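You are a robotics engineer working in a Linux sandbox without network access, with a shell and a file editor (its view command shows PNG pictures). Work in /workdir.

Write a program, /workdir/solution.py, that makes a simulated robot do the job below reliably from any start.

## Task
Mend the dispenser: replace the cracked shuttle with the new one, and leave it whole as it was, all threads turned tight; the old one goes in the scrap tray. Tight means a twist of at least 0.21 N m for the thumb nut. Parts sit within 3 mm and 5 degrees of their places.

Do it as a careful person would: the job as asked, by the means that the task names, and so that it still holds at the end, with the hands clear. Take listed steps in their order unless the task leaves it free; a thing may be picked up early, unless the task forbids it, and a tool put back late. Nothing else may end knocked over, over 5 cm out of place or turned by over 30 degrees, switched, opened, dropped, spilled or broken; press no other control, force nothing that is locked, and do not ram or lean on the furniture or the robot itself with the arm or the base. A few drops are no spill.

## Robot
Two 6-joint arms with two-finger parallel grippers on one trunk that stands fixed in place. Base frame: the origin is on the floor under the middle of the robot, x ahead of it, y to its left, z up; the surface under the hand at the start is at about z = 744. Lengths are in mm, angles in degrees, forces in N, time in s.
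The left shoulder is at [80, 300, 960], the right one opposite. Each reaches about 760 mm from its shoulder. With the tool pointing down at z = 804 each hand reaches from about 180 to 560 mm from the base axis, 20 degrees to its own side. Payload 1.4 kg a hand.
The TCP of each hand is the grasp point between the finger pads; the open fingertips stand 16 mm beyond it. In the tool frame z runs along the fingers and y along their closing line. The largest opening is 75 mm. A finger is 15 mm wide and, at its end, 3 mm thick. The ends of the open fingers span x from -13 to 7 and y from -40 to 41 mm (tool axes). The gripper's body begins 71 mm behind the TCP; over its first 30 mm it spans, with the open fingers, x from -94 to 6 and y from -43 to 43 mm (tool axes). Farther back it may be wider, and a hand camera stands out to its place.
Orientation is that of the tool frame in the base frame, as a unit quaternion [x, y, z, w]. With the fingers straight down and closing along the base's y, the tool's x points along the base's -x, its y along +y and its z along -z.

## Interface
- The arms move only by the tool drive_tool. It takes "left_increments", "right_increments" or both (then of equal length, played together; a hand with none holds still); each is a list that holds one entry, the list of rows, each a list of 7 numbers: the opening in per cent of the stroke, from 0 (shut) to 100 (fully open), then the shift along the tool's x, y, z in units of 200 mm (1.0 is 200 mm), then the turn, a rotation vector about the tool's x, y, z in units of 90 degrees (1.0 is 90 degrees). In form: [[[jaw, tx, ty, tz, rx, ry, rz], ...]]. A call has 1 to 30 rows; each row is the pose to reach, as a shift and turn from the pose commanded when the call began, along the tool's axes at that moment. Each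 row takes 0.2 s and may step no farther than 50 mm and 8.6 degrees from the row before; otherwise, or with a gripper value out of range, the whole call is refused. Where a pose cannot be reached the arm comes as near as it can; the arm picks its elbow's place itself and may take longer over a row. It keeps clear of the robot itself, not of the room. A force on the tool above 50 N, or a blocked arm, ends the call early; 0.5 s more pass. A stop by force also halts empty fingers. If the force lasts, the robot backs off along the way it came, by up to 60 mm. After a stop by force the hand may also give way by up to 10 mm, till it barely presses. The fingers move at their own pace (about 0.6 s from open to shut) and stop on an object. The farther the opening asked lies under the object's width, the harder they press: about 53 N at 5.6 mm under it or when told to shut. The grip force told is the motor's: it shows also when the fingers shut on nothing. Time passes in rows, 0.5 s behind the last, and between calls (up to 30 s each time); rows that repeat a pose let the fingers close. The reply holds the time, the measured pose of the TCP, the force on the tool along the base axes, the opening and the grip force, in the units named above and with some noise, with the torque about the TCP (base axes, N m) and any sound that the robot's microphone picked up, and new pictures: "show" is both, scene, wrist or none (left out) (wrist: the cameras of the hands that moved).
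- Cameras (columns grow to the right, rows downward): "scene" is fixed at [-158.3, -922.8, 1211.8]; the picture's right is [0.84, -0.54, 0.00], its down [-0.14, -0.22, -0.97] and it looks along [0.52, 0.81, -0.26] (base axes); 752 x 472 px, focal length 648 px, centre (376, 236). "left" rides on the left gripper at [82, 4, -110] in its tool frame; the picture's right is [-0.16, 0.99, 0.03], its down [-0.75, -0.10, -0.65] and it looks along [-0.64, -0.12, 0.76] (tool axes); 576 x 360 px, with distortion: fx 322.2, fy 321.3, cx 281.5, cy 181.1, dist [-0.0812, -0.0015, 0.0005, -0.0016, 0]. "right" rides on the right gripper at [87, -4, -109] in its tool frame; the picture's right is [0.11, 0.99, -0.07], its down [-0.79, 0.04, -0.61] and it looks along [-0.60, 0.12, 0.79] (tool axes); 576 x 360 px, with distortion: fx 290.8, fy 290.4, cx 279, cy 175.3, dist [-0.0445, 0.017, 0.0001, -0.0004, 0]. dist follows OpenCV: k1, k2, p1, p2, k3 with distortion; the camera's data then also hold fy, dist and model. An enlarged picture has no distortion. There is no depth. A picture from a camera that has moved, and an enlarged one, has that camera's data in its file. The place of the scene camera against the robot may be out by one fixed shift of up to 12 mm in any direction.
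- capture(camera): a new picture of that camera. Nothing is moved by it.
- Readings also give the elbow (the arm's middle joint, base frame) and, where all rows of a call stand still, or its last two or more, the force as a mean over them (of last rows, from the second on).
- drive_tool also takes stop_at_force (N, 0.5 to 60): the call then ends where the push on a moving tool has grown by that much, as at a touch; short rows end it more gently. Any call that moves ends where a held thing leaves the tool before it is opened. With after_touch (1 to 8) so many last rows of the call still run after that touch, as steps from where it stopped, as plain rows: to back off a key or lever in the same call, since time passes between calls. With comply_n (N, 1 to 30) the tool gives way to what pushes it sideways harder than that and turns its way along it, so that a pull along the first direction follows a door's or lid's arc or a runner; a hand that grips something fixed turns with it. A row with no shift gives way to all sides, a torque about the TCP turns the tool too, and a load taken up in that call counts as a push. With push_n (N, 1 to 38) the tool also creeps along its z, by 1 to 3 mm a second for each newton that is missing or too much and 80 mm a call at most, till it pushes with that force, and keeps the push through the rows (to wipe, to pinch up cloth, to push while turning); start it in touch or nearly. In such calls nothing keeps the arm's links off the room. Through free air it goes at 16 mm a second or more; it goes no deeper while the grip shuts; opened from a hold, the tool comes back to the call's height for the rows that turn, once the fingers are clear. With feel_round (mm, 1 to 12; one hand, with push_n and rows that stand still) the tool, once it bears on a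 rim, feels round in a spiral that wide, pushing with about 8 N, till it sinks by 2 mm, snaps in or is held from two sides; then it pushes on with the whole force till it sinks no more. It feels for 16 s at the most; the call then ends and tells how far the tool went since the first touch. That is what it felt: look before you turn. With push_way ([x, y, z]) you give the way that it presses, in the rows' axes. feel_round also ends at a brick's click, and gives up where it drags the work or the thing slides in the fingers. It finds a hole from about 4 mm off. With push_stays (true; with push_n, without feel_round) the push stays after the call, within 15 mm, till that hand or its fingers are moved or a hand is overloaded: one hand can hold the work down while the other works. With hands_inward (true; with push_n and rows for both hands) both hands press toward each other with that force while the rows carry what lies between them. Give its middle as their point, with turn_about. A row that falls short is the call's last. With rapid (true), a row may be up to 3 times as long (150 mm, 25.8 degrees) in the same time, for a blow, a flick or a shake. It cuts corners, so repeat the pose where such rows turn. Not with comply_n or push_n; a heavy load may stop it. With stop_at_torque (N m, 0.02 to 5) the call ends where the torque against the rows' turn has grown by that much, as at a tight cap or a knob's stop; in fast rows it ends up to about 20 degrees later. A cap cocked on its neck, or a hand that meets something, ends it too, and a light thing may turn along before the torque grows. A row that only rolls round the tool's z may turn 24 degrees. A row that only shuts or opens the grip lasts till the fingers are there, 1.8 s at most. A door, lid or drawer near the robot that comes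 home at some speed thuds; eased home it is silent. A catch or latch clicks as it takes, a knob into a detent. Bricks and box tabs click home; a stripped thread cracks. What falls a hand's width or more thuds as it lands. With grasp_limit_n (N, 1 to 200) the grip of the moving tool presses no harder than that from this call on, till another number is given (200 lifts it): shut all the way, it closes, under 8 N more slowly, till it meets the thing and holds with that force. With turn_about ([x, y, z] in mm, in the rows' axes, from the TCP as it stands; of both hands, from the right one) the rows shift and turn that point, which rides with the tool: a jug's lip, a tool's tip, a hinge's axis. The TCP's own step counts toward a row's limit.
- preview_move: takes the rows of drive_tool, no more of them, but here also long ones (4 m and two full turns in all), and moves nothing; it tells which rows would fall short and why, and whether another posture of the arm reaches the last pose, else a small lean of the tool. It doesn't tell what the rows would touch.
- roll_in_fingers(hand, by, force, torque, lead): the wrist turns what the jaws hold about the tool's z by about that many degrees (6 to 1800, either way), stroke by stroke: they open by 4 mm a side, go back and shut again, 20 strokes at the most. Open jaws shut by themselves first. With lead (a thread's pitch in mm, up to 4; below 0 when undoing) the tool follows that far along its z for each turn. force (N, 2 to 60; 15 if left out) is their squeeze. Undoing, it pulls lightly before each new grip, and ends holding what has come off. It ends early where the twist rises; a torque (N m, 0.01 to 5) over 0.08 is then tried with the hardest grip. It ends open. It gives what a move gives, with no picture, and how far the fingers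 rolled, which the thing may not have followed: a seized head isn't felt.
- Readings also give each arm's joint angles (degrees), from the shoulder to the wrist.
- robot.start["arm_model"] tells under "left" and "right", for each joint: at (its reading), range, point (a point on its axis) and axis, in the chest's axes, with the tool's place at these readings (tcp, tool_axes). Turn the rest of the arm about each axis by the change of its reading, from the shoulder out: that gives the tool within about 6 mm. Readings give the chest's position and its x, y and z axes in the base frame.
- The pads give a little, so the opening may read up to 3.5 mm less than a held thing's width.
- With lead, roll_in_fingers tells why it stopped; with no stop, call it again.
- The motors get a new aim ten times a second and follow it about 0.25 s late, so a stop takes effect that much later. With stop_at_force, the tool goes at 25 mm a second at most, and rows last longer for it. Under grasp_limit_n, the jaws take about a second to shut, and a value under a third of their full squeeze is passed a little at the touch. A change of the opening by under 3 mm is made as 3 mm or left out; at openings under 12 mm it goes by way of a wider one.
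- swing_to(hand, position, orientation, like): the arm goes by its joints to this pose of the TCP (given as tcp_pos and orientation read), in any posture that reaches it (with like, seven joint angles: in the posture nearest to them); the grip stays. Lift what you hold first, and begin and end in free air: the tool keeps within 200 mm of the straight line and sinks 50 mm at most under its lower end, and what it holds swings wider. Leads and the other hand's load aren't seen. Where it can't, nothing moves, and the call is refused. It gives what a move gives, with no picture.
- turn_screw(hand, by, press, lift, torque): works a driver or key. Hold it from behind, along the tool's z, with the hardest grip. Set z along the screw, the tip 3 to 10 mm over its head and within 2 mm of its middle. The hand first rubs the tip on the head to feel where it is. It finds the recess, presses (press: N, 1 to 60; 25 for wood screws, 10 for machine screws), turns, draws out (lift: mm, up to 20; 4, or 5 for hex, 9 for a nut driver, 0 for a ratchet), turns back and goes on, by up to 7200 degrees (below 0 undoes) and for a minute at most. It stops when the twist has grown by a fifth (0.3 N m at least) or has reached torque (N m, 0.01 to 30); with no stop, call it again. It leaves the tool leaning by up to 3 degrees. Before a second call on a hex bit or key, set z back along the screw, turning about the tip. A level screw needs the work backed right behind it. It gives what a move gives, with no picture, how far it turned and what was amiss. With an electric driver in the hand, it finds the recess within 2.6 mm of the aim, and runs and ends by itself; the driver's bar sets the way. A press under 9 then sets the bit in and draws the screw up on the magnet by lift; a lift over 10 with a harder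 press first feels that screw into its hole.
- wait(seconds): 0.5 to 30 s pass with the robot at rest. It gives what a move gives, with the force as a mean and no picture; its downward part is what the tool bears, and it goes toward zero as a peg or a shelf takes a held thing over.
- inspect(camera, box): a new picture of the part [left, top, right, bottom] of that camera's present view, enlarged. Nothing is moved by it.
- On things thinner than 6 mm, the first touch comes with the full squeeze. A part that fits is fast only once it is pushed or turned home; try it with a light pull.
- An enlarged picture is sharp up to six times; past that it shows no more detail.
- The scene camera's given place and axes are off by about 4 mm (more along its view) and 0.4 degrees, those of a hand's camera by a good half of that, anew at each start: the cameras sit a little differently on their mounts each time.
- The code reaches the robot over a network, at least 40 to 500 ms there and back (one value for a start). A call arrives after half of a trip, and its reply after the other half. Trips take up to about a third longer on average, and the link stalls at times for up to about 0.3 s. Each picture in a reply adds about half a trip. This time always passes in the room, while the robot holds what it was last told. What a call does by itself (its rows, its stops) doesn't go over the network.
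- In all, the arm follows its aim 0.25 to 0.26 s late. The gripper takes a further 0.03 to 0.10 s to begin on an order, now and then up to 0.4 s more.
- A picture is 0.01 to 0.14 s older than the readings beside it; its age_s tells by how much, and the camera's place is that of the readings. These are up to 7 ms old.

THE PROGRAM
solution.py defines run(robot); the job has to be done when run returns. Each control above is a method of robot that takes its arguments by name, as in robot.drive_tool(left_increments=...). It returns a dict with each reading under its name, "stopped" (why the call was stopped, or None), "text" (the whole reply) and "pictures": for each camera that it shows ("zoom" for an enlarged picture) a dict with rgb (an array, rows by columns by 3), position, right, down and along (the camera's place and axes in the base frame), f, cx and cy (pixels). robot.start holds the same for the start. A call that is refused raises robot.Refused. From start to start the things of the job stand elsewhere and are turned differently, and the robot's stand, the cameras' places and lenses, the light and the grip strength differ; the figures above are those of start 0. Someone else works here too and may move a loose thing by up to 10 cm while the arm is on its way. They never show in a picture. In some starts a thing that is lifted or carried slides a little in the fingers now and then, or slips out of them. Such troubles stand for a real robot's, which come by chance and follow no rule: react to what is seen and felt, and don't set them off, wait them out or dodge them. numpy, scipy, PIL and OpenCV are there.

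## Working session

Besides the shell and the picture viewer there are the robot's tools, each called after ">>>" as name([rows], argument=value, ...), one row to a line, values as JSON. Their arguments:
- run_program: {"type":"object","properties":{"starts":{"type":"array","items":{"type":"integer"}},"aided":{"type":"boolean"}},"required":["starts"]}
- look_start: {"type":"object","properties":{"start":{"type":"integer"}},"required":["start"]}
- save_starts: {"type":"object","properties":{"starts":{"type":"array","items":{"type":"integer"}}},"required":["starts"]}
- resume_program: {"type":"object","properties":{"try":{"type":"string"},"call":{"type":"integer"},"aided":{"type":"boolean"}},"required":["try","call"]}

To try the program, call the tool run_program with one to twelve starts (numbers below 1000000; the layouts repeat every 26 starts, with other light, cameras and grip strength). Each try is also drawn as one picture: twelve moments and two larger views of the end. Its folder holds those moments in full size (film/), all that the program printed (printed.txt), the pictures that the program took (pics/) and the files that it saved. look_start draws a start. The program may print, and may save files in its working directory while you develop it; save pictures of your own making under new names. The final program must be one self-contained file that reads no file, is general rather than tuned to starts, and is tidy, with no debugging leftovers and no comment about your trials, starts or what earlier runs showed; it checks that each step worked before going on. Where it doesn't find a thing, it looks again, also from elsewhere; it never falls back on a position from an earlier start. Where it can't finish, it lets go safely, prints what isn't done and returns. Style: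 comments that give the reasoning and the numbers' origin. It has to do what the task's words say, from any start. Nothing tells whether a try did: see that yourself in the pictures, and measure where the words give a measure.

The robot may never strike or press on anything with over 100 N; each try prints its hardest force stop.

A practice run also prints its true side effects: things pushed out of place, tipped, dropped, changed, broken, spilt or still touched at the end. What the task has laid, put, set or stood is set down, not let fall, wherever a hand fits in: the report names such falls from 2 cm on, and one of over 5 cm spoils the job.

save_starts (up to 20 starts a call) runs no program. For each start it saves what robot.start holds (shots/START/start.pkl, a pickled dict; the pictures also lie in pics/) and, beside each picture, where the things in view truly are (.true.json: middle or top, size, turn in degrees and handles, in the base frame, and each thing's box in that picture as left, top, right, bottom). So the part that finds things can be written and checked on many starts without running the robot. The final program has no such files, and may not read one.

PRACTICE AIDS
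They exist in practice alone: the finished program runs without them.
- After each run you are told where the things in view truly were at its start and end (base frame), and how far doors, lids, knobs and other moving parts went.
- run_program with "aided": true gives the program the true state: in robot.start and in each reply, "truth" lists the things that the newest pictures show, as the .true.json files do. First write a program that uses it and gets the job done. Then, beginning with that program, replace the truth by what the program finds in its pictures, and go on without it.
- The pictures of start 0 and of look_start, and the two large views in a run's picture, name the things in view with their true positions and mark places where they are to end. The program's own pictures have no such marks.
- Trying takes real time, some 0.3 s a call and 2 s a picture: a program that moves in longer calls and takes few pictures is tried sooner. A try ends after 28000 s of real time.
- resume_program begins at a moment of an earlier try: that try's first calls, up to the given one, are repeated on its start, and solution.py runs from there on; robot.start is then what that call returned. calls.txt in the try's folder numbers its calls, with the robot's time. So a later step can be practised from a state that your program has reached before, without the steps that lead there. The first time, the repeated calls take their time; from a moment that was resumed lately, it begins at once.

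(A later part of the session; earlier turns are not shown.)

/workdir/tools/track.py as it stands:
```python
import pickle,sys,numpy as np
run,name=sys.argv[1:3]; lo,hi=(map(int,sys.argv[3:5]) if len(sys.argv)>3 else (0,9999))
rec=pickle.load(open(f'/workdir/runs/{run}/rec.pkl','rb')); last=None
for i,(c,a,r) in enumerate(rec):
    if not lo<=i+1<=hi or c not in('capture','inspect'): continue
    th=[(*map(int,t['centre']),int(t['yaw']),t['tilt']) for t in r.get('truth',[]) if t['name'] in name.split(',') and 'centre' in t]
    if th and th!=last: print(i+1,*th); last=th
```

View /tmp/v.png

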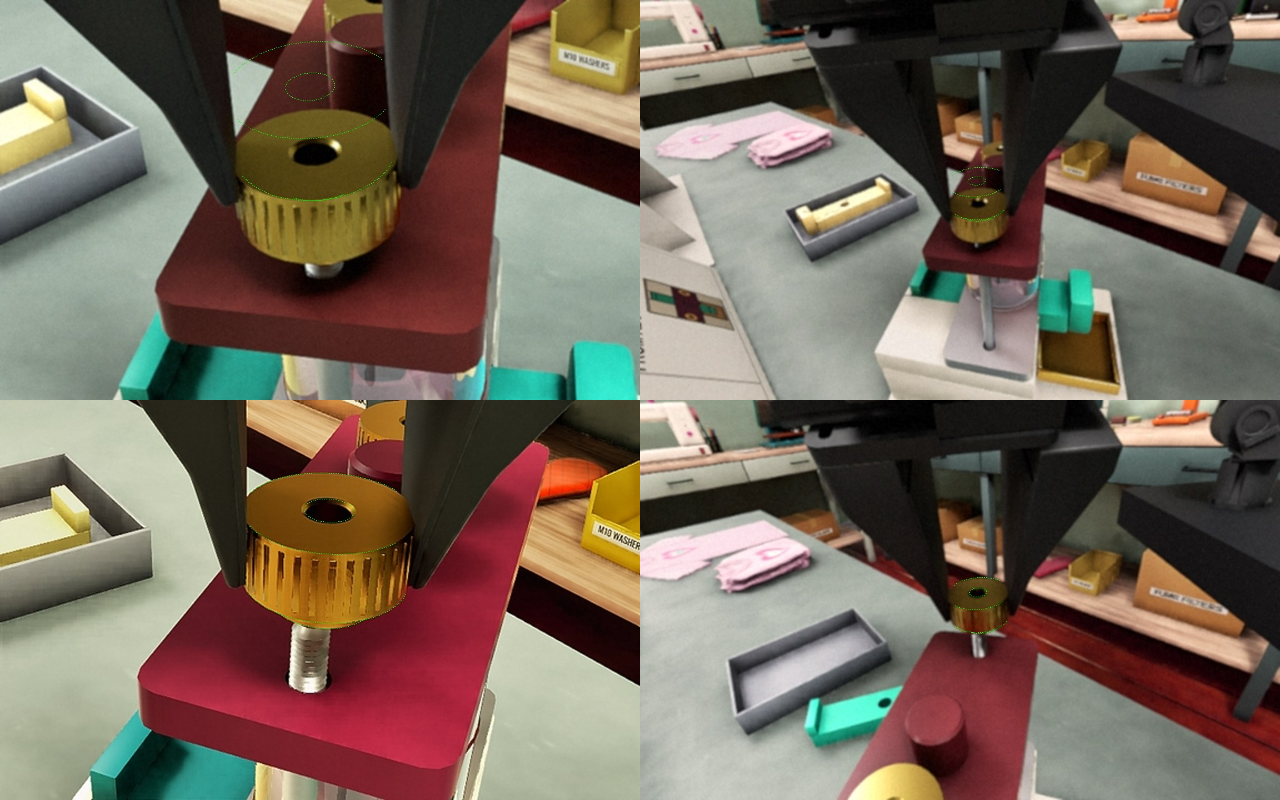

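```bash
cd /workdir && f=runs/039_start265/log.txt; n=$(grep -n "TROUBLE" $f | head -1 | cut -d: -f1); m=$(grep -n "STEP 5" $f | cut -d: -f1); sed -n "$((n-8)),${m}p" $f | cut -c1-150; python3 tools/track.py 039_start265 "cracked shuttle,scrap tray" 170 260
```

```text
    #152 drive L 8r rapid=True t349.9 p[417.4,351.3,820.0] F[-0.6,-0.6,0.4] M[0.0,-0.02,0.0] w29.1 g56.7 
      glide miss [-0.24  0.23  1.15 -0.01  0.1   0.11]
    SLIDE 19.81 0 0.33
    #153 drive L 8r rapid=True t352.2 p[407.0,364.5,820.1] F[0.3,0.8,0.7] M[-0.05,0.04,0.06] w29.1 g57.3 
      glide miss [ 0.45  0.22  0.72  0.04 -0.31  0.17]
    SLIDE 2.91 0 -0.09
    #154 drive L 8r rapid=True t353.8 p[398.3,376.7,820.9] F[0.0,-0.2,-0.2] M[-0.01,0.02,0.01] w0.0 g39.8 stopped in row 4 (left hand): the held thing
    #155 swing L like=[-27.5, 20.4, 0.0, 125.2, 23.0, 44.4, -78.9] t354.7 p[398.3,377.0,820.7] F[-0.5,-1.0,0.6] M[-0.03,0.02,0.03] w0.0 g39.6 
    TROUBLE scrapping the cracked shuttle the left arm stopped: stopped in row 4 (left hand): the held thing left the tool; the commanded pose is now 
    YIELD [ 0.21  1.27 -0.    0.   -0.    0.12]
    #156 drive R 30r rapid=True t361.3 p[447.0,236.8,852.8] F[2.2,2.9,-2.0] M[0.14,-0.08,-0.07] w47.3 g56.9 
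    #157 drive R 30r rapid=True t367.9 p[446.0,236.3,849.8] F[2.5,2.4,0.2] M[0.2,-0.16,-0.04] w47.3 g56.5 
    #158 drive R 12r rapid=True t371.1 p[447.4,235.2,849.5] F[-0.4,-1.1,-0.9] M[0.3,-0.37,-0.1] w47.3 g56.6 
    LOWERED -2.4
    #159 drive R 2r rapid=True t372.3 p[446.5,232.7,845.5] F[0.9,2.5,3.2] M[-0.08,-0.02,0.06] w62.3 g0.0 
    #160 drive R 4r rapid=True t373.7 p[400.9,192.0,824.9] F[2.1,3.0,-2.4] M[0.06,-0.02,0.05] w62.3 g0.1 
    path 4 1.0 [ 20.88 237.84  38.73 480.34] 1.6 0
    #161 drive R 30r rapid=True t380.4 p[266.0,-382.2,1074.9] F[-2.6,0.3,-2.6] M[0.01,-0.06,0.08] w62.3 g0.0 
    #162 drive R 1r rapid=True t381.2 p[275.8,-387.6,1073.6] F[-2.9,1.9,-3.9] M[0.01,-0.01,-0.06] w62.3 g0.0 
    #163 swing R like=[-17.3, -7.8, 0.0, 89.5, 84.6, 97.6, 3.4] t382.1 p[276.7,-387.5,1074.5] F[3.0,-1.5,3.5] M[0.05,0.01,0.01] w62.3 g0.0 
    #164 drive L 2r rapid=True t383.3 p[398.5,376.3,820.9] F[-0.7,0.9,-0.7] M[0.0,0.03,0.01] w40.1 g0.1 
    #165 drive L 3r rapid=True t384.5 p[389.9,385.2,850.6] F[-0.5,-0.7,-2.1] M[0.03,-0.04,0.07] w40.1 g0.0 
    path 2 1.0 [ 40.17 552.41  38.73 480.34] 0.07 0
    #166 drive R 2r rapid=True t385.6 p[273.6,-393.8,1042.0] F[3.7,-0.4,3.6] M[0.02,0.09,-0.08] w62.3 g0.1 
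    path 2 1.0 [ 36.25 296.31  35.03 523.27] 0.27 0
    #167 drive L 6r rapid=True t387.6 p[385.9,413.3,960.5] F[2.8,1.3,1.5] M[-0.09,0.01,-0.06] w75.0 g0.1 
    #168 cap left
    path 2 1.0 [ 35.03 523.27  39.69 404.77] 0.24 0
    #169 drive L 5r rapid=True t389.6 p[333.4,341.3,959.6] F[1.2,1.7,0.8] M[-0.01,0.08,-0.07] w75.0 g0.1 
    #170 cap left
    path 2 1.0 [ 39.69 404.77  39.24 452.66] 0.24 0
    #171 drive L 5r rapid=True t391.5 p[360.0,254.6,958.8] F[-0.1,1.0,-0.2] M[-0.05,0.0,-0.06] w75.0 g0.1 
    #172 cap left
    note cracked shuttle 0.96 (array([423.4 , 321.11, 767.01]), -146.22876740276124)
    votes [306. 110. 277.  86. 236.  69. 222.  89.]
    PLAN 0.61 left tilt 52.0 [ 13.52 -48.85  30.92] None
    path 4 1.0 [ 39.41 452.66  37.24 157.07] 0.48 0
    #173 drive L 12r rapid=True t403.5 p[393.7,363.9,838.0] F[-3.2,0.1,1.4] M[-0.02,0.03,0.03] w38.0 g0.2 
    #174 cap left
    note cracked shuttle 0.0 None
    refine cracked shuttle 0.84 [ 5.38 -1.46 -1.42  3.01  1.79  2.51]
    #175 drive L 2r rapid=True t405.4 p[387.4,359.9,825.0] F[0.6,1.1,3.0] M[-0.02,0.13,-0.06] w38.0 g0.0 
    #176 drive L 9r rapid=True t407.9 p[387.3,360.0,790.1] F[-0.4,-1.2,-1.7] M[-0.02,-0.03,0.01] w38.0 g0.1 
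      glide miss [-0.28  0.73  0.12  0.16 -0.3   0.19]
    #177 cap left
    refine cracked shuttle 0.84 [-0.04  1.28  1.24  0.59  0.29 -0.87]
    #178 drive L 6r rapid=True t410.0 p[387.2,360.5,787.6] F[0.7,-0.1,-2.9] M[-0.02,-0.01,0.04] w38.0 g0.0 
      glide miss [ 0.56  0.23  0.18 -0.18 -0.13 -0.12]
    #179 drive L 1r rapid=True t411.0 p[387.1,360.8,788.0] F[-0.12,-0.44,-0.98] M[-0.06,-0.05,-0.01] w13.1 g56.7 
    #180 drive L 4r rapid=True t412.4 p[381.9,362.1,827.3] F[0.2,-1.1,-3.7] M[0.06,-0.08,0.06] w13.1 g56.4 
    #181 cap left
    refine cracked shuttle 0.87 [-0.04  0.04 -0.06  0.16 -0.28 -0.02]
    path 5 0.97 [ 13.85 148.26  25.17 644.23] 6.41 60
    #182 drive L 30r rapid=True t424.8 p[563.8,-134.8,831.3] F[-11.1,9.6,0.5] M[-0.02,-0.09,-0.01] w12.9 g56.6 
    #183 cap left
    refine cracked shuttle 0.79 [-0.56 -0.24 -0.38 -0.01 -0.11  0.22]
    refine scrap tray 0.25 [-2.38 -8.67 -3.37  0.63 -0.53 -0.62]
    TROUBLE scrapping the cracked shuttle the scrap tray isn't where it was
    path 2 1.0 [ 41.16 644.23  42.   338.94] 0.25 60
    #184 drive L 7r rapid=True t428.2 p[498.8,-117.6,819.0] F[-0.3,2.6,-0.9] M[-0.02,0.05,-0.09] w12.9 g57.4 
    #185 drive L 6r rapid=True t430.0 p[498.3,-119.6,815.8] F[7.0,-10.5,-2.1] M[0.1,0.16,-0.05] w12.9 g57.4 
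      glide miss [ 3.38 -1.56  5.87 -0.78 -0.92  0.42]
    #186 drive L 6r rapid=True t431.8 p[499.5,-120.0,821.0] F[3.0,-3.9,-0.5] M[0.1,0.1,-0.13] w12.9 g57.1 
      glide miss [ 2.11 -1.1   0.75 -0.44 -0.39  0.23]
    #187 drive L 7r rapid=True t433.8 p[500.6,-118.6,811.7] F[0.9,-1.5,-1.9] M[0.03,0.02,-0.06] w12.9 g57.0 
      glide miss [ 1.11 -2.58  0.79 -0.34 -0.39  0.02]
    #188 drive L 8r rapid=True t436.1 p[501.1,-120.1,801.4] F[-1.0,1.7,-0.9] M[0.01,0.0,0.04] w12.9 g57.4 
      glide miss [ 0.64 -1.16  1.05  0.    0.04  0.08]
    #189 drive L 8r rapid=True t438.3 p[504.1,-123.9,799.8] F[0.9,-1.3,-0.6] M[0.0,0.0,-0.03] w12.9 g57.1 
      glide miss [-2.49  2.75 -7.29  0.47  0.84 -0.16]
    RESTS 13.29
    #190 drive L 2r rapid=True t439.5 p[505.2,-123.8,800.3] F[0.4,-0.8,-0.1] M[0.01,-0.03,0.04] w37.8 g0.0 
    #191 drive L 4r rapid=True t440.9 p[505.6,-121.6,840.7] F[-4.2,6.6,-0.9] M[-0.06,-0.04,0.05] w37.8 g0.0 
    path 2 1.0 [ 41.25 349.88  38.74 498.33] 1.42 0
    #192 drive L 28r rapid=True t447.2 p[261.8,399.1,1039.4] F[3.8,-0.1,3.6] M[0.06,-0.04,0.09] w37.8 g0.0 
    path 2 1.0 [ 38.73 480.34  27.96 271.1 ] 0.79 0
    #193 drive R 16r rapid=True t451.1 p[399.9,-65.7,888.7] F[3.0,1.9,-0.3] M[-0.05,0.11,0.04] w75.0 g0.0 
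    #194 cap right
    path 2 1.0 [ 27.96 271.1   34.2  346.11] 0.32 0
    #195 drive R 5r rapid=True t452.9 p[416.4,-206.3,908.6] F[4.3,2.0,1.4] M[-0.04,0.05,-0.07] w75.0 g0.0 
    #196 cap right
    path 2 1.0 [ 34.2  346.11  30.02 476.87] 0.24 0
    #197 drive R 4r rapid=True t454.5 p[468.2,-299.9,887.7] F[-6.4,1.0,-0.7] M[0.0,0.03,-0.07] w75.0 g0.1 
    #198 cap right
    note cracked shuttle 0.9 (array([ 508.75, -158.77,  749.25]), -177.20890049322026)
    votes [291. 108. 184. 131. 196.  81. 161.  94.]
    path 2 1.0 [ 30.02 476.87  27.45 281.2 ] 0.55 0
    #199 drive R 9r rapid=True t459.5 p[407.1,-63.9,889.6] F[-6.2,-6.9,-1.7] M[0.04,-0.01,0.08] w75.0 g0.0 
    #200 cap right
    path 2 1.0 [ 27.45 281.2   33.44 353.  ] 0.32 0
    #201 drive R 5r rapid=True t461.3 p[420.5,-204.6,909.4] F[-0.1,0.9,-0.5] M[-0.04,0.01,-0.04] w75.0 g0.0 
    #202 cap right
    path 2 1.0 [ 33.44 353.    29.27 483.62] 0.24 0
    #203 drive R 4r rapid=True t463.0 p[473.0,-297.7,891.5] F[-8.3,1.1,-1.2] M[-0.03,0.09,-0.05] w75.0 g0.1 
    #204 cap right
    tray 0.76 [51.79 93.73] 0.85 [51.79 86.73 28.73] [ 516.36 -144.31  746.83] -34.63
    note scrap tray 0.85 (array([ 516.36, -144.31,  746.83]), -34.63358275710553)
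    PLAN 0.59 right tilt 37.0 [ -0.   -15.46  20.99] None
    path 2 0.95 [ 29.27 483.62  22.86 722.27] 0.39 0
    #205 drive R 7r rapid=True t474.1 p[528.5,-134.0,827.7] F[-9.6,-1.2,-0.2] M[-0.04,0.01,0.01] w56.0 g0.1 
    #206 cap right
    note cracked shuttle 0.93 (array([ 509.59, -158.09,  749.71]), -176.4367555118793)
    votes [111.  -6.  38.  16.  54. -13.  15. -16.]
    #207 drive R 1r rapid=True t476.1 p[528.8,-134.2,818.4] F[-4.6,1.0,2.4] M[-0.09,0.04,-0.02] w56.0 g0.0 
    #208 drive R 9r rapid=True t478.6 p[530.2,-130.4,786.3] F[2.3,0.5,-0.4] M[-0.03,0.02,-0.01] w56.0 g0.1 
      glide miss [-0.14 -0.44 -0.55  0.01  0.13  0.06]
    #209 cap right
    refine cracked shuttle 0.72 [ 0.04  0.4   0.07  0.12 -0.82  0.09]
    #210 drive R 6r rapid=True t480.7 p[530.4,-131.7,783.4] F[-0.6,0.2,0.7] M[0.05,-0.02,0.05] w56.0 g0.0 
      glide miss [-0.    0.46 -0.95 -0.06 -0.01  0.17]
    #211 drive R 1r rapid=True t481.7 p[530.6,-131.9,783.4] F[1.43,0.02,0.08] M[-0.01,0.01,0.0] w28.9 g56.9 
    #212 drive R 4r rapid=True t483.1 p[527.2,-132.4,820.3] F[-1.4,-1.0,-1.8] M[0.02,-0.05,-0.01] w28.9 g56.9 
    #213 cap right
    refine cracked shuttle 0.72 [-0.08  0.72 -0.11  0.23  0.53 -0.11]
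    path 2 0.91 [ 16.42 728.75  22.46 603.2 ] 0.13 60
    #214 drive R 4r rapid=True t485.1 p[557.0,-121.8,826.8] F[-0.2,-0.6,-0.8] M[-0.01,0.03,0.06] w28.9 g57.7 
    #215 cap right
    refine cracked shuttle 0.72 [-0.11 -0.82 -0.28 -0.25 -0.17 -0.04]
    refine scrap tray 0.83 [ 1.98 -0.26  0.42 -0.5   0.11 -0.37]
    #216 drive R 7r rapid=True t487.6 p[547.6,-115.3,823.4] F[0.1,-0.6,-0.2] M[0.02,-0.03,-0.02] w28.9 g57.2 
      glide miss [ 3.4   1.74  2.21  0.36 -0.77  0.12]
    #217 drive R 6r rapid=True t489.4 p[549.7,-113.7,823.5] F[-2.8,-1.7,-0.4] M[0.01,-0.06,-0.02] w28.9 g56.4 
      glide miss [ 1.2   0.17  2.3   0.17 -0.26 -0.16]
    #218 drive R 7r rapid=True t491.5 p[551.6,-113.4,826.7] F[-1.0,0.4,-1.4] M[0.01,-0.04,-0.06] w28.9 g57.1 
      glide miss [-0.83 -0.17 -0.71 -0.1   0.09  0.11]
    #219 drive R 7r rapid=True t493.5 p[552.8,-114.1,817.7] F[3.5,0.4,0.9] M[0.02,0.02,-0.03] w28.9 g56.9 
      glide miss [-1.85  0.56 -0.88 -0.03  0.42  0.15]
    #220 drive R 8r rapid=True t495.7 p[552.5,-113.2,808.4] F[-2.4,-1.0,-0.1] M[0.03,-0.02,-0.01] w28.9 g57.1 
      glide miss [-1.35 -0.26 -1.74 -0.07  0.11  0.01]
    #221 drive R 8r rapid=True t498.0 p[553.7,-113.3,797.4] F[-4.1,-1.0,0.6] M[0.0,-0.03,-0.05] w28.9 g56.8 
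      glide miss [-2.35 -0.12 -0.73 -0.23  0.32  0.09]
    #222 drive R 8r rapid=True t500.2 p[552.7,-114.0,789.1] F[-0.3,0.8,0.4] M[-0.09,0.05,-0.05] w28.9 g56.9 
      glide miss [-1.16  0.62 -2.51 -0.14  0.32  0.27]
    RESTS -1.49
    #223 drive R 2r rapid=True t501.4 p[552.5,-112.8,789.2] F[0.7,0.2,0.7] M[-0.03,-0.01,0.03] w41.8 g0.0 
    #224 drive R 4r rapid=True t502.9 p[551.7,-113.7,830.0] F[-6.2,-1.6,-1.6] M[0.03,-0.05,-0.04] w41.8 g0.1 
    path 2 0.97 [ 22.47 589.79  27.05 359.09] 0.31 0
    #225 drive R 5r rapid=True t504.5 p[444.3,-176.9,882.2] F[5.3,1.0,0.2] M[0.05,-0.05,0.04] w74.9 g0.0 
    #226 cap right
    refine scrap tray 0.91 [-1.65 -0.48 -0.73 -0.35 -0.13 -0.1 ]
    refine cracked shuttle 0.93 [ 2.65 -0.85 -0.87  0.97  0.93  0.09]
    CHECKPOINT 4 call 226 real 873.15
    STEP 5 fitting the new shuttle
170 (434, 323, 780, -145, 17) (540, -163, 765, -73, 0)
181 (428, 325, 817, -145, 16) (540, -163, 765, -73, 0)
183 (530, -161, 801, 119, 2) (540, -163, 765, -73, 0)
194 (528, -154, 768, -176, 0) (537, -138, 765, -35, 0)
213 (525, -155, 804, -176, 1) (537, -138, 765, -35, 0)
215 (546, -142, 805, 146, 1) (537, -138, 765, -35, 0)
226 (541, -132, 768, 145, 0) (537, -138, 765, -35, 0)
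239 (541, -132, 768, 145, 0)
242 (541, -132, 768, 145, 0) (537, -138, 765, -35, 0)
```

View /workdir/runs/039_start265/o0183_scr.jpg

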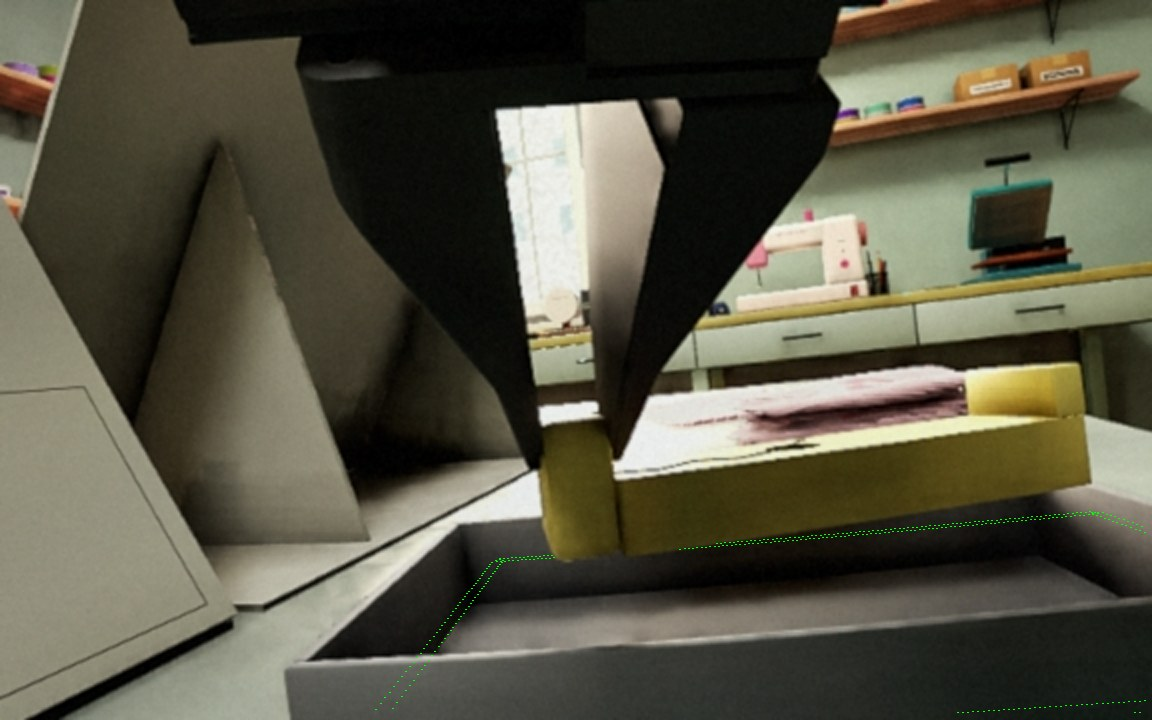

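```bash
cd /workdir && f=runs/039_start273/log.txt; n=$(grep -n "STEP 5" $f | head -1 | cut -d: -f1); sed -n "$n,\$p" $f | grep -v "glide miss" | cut -c1-150 | head -60; python3 tools/track.py 039_start273 "shuttle" 205 260; grep -h "refine scrap" runs/03[4-9]*/log.txt | awk '{print $4}' | sort -n | head -12 | tr '\n' ' '
```

```text
    STEP 5 fitting the new shuttle
    EXCHANGE 1.0 left -1 66 0
    PLAN 0.32 right tilt 37.0 [-0.   34.54 20.99] (array([360. , 198. , 744.7]), 155.4372071282534)
    path 2 1.0 [ 32.98 595.34  20.04 648.2 ] 0.21 0
    #192 drive R 4r rapid=True t530.5 p[608.2,-97.7,816.4] F[7.6,3.4,-1.2] M[-0.03,0.12,-0.09] w58.7 g0.0 
    #193 cap right
    note new shuttle 0.91 (array([622.04, -69.12, 743.36]), 131.49888484462028)
    votes [165.  57.  87.   5.  72.   9.  27.  51.]
    #194 drive R 1r rapid=True t533.2 p[602.2,-98.0,806.8] F[5.1,1.7,0.3] M[-0.01,0.06,-0.05] w58.7 g0.0 
    #195 drive R 6r rapid=True t535.3 p[601.1,-95.9,808.0] F[1.0,-0.5,-0.2] M[-0.06,0.0,-0.01] w58.7 g0.2 
    #196 drive R 6r rapid=True t537.4 p[602.7,-95.8,809.9] F[-0.5,-0.1,-0.3] M[0.01,-0.03,-0.02] w58.7 g0.0 
    #197 drive R 9r rapid=True t540.1 p[604.1,-94.8,783.5] F[-3.5,-0.1,-0.1] M[0.01,0.0,-0.02] w58.7 g0.2 
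    #198 drive R 6r rapid=True t542.2 p[603.6,-94.9,780.2] F[0.6,-0.3,-1.2] M[0.01,-0.03,-0.03] w58.7 g0.1 
    #199 cap right
    refine new shuttle 0.77 [-0.08 -0.83 -1.53 -0.04  0.23 -0.2 ]
    #200 drive R 6r rapid=True t545.0 p[604.9,-94.5,776.1] F[-1.5,0.5,-0.2] M[0.02,-0.06,-0.02] w58.7 g0.0 
    #201 drive R 1r rapid=True t546.9 p[604.8,-95.6,776.4] F[0.59,0.31,0.38] M[0.02,-0.06,-0.05] w31.5 g53.8 
    #202 drive R 3r rapid=True t548.4 p[600.6,-97.3,811.6] F[3.8,1.5,-2.3] M[-0.01,-0.05,0.0] w31.5 g54.0 
    #203 cap right
    refine new shuttle 0.83 [-0.3   1.18  0.19 -0.14  0.1   0.22]
    path 5 1.0 [ 21.95 641.17  25.02 240.11] 5.74 66
    #204 drive R 24r rapid=True t556.0 p[617.9,-22.7,898.0] F[-0.1,-0.2,-2.3] M[-0.02,-0.03,-0.03] w0.0 g37.2 stopped in row 6 (right hand): the held 
    #205 swing R like=[25.2, 57.5, 0.0, 45.4, 35.5, 81.4, -15.2] t557.1 p[617.6,-22.6,897.1] F[0.4,-0.2,-0.4] M[0.02,-0.05,-0.04] w0.0 g37.7 
    TROUBLE fitting the new shuttle the right arm stopped: stopped in row 6 (right hand): the held thing left the tool; the commanded pose is now the 
    #206 drive R 2r rapid=True t558.6 p[617.6,-22.6,897.1] F[-0.6,-0.6,-0.3] M[0.04,-0.04,0.01] w40.0 g0.1 
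    EXCHANGE 1.0 left -1 66 0
    path 2 0.96 [ 32.51 675.11  38.7  479.32] 1.22 0
    #207 drive R 22r rapid=True t564.1 p[256.3,-389.5,1035.1] F[2.3,-0.4,2.5] M[-0.03,0.03,0.06] w40.0 g0.0 
    path 2 1.0 [ 38.71 491.52  30.1  508.97] 0.74 0
    #208 drive L 14r rapid=True t567.9 p[494.6,157.4,956.6] F[2.8,-1.2,0.8] M[0.1,0.07,0.02] w75.0 g0.1 
    #209 cap left
    path 2 1.0 [ 30.1  508.97  30.67 550.85] 0.21 0
    #210 drive L 4r rapid=True t570.4 p[439.1,130.1,1029.1] F[-6.3,3.2,-5.3] M[-0.06,-0.06,-0.07] w75.0 g0.1 
    #211 cap left
    path 2 1.0 [ 30.67 550.85  27.08 349.31] 0.39 0
    #212 drive L 7r rapid=True t573.3 p[424.4,-37.9,953.9] F[-0.7,2.0,0.2] M[-0.01,0.08,-0.05] w75.0 g0.1 
    #213 cap left
    note new shuttle 0.97 (array([641.86, -19.22, 760.35]), -49.23125051607648)
    votes [120. 262. 136. 187.  63. 164. 116. 183.]
    PLAN 0.9 right tilt 90.0 [-11.97  12.24   7.99] None
    path 2 1.0 [ 27.08 349.31  38.71 491.52] 1.03 0
    #214 drive L 21r rapid=True t581.1 p[264.5,388.7,1039.2] F[2.2,-0.5,1.3] M[0.1,-0.08,0.06] w75.0 g0.0 
    path 2 0.95 [ 38.7  479.32  27.09 744.51] 1.28 0
    #215 drive R 23r rapid=True t586.6 p[633.8,-31.7,832.5] F[-12.8,-4.6,0.5] M[-0.04,-0.01,-0.03] w42.9 g0.2 
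    #216 cap right
    note new shuttle 0.88 (array([635.03, -21.01, 757.62]), -125.07677839209241)
    votes [  5. 108.  37.  60.   9.  15.  28.  42.]
    #217 drive R 1r rapid=True t589.0 p[626.0,-32.0,812.8] F[13.5,4.4,-3.4] M[-0.01,0.08,0.05] w42.9 g0.0 
    #218 drive R 6r rapid=True t591.1 p[627.7,-30.5,817.1] F[6.8,1.4,0.2] M[0.01,0.05,-0.02] w42.9 g0.0 
    #219 drive R 9r rapid=True t593.9 p[628.7,-30.2,788.6] F[-6.3,-2.7,-0.6] M[0.01,-0.1,0.0] w42.9 g0.0 
    #220 cap right
    refine new shuttle 0.75 [-1.69 -2.45 -0.13 -0.13  0.3  -0.05]
    #221 drive R 6r rapid=True t596.7 p[630.5,-29.6,786.4] F[-4.0,-0.7,0.1] M[0.03,-0.02,-0.06] w42.9 g0.1 
    #222 drive R 1r rapid=True t598.0 p[629.9,-28.3,786.0] F[-3.43,-1.22,0.34] M[0.01,-0.02,-0.01] w15.8 g54.0 
    #223 drive R 3r rapid=True t599.5 p[627.4,-30.2,821.3] F[9.6,3.4,-2.6] M[0.02,-0.02,-0.02] w15.8 g54.0 
    #224 cap right
    refine new shuttle 0.84 [-0.33  0.32  0.07 -0.26 -0.09  0.03]
    path 2 1.0 [ 34.96 731.97  23.75 644.78] 0.22 66
    #225 drive R 5r rapid=True t603.2 p[621.2,33.5,827.1] F[-7.3,-1.7,1.1] M[-0.1,0.01,-0.04] w15.8 g53.6 
    #226 drive R 10r rapid=True t606.1 p[609.9,4.1,795.8] F[3.4,1.0,-0.9] M[0.05,0.04,0.0] w15.8 g53.9 
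209 (629, -19, 766, 146, 90)
224 (626, -20, 800, -169, 89)
235 (621, 32, 765, 106, 0)
0.25 0.52 0.58 0.64 0.69 0.71 0.72 0.72 0.72 0.72 0.73 0.76 
```

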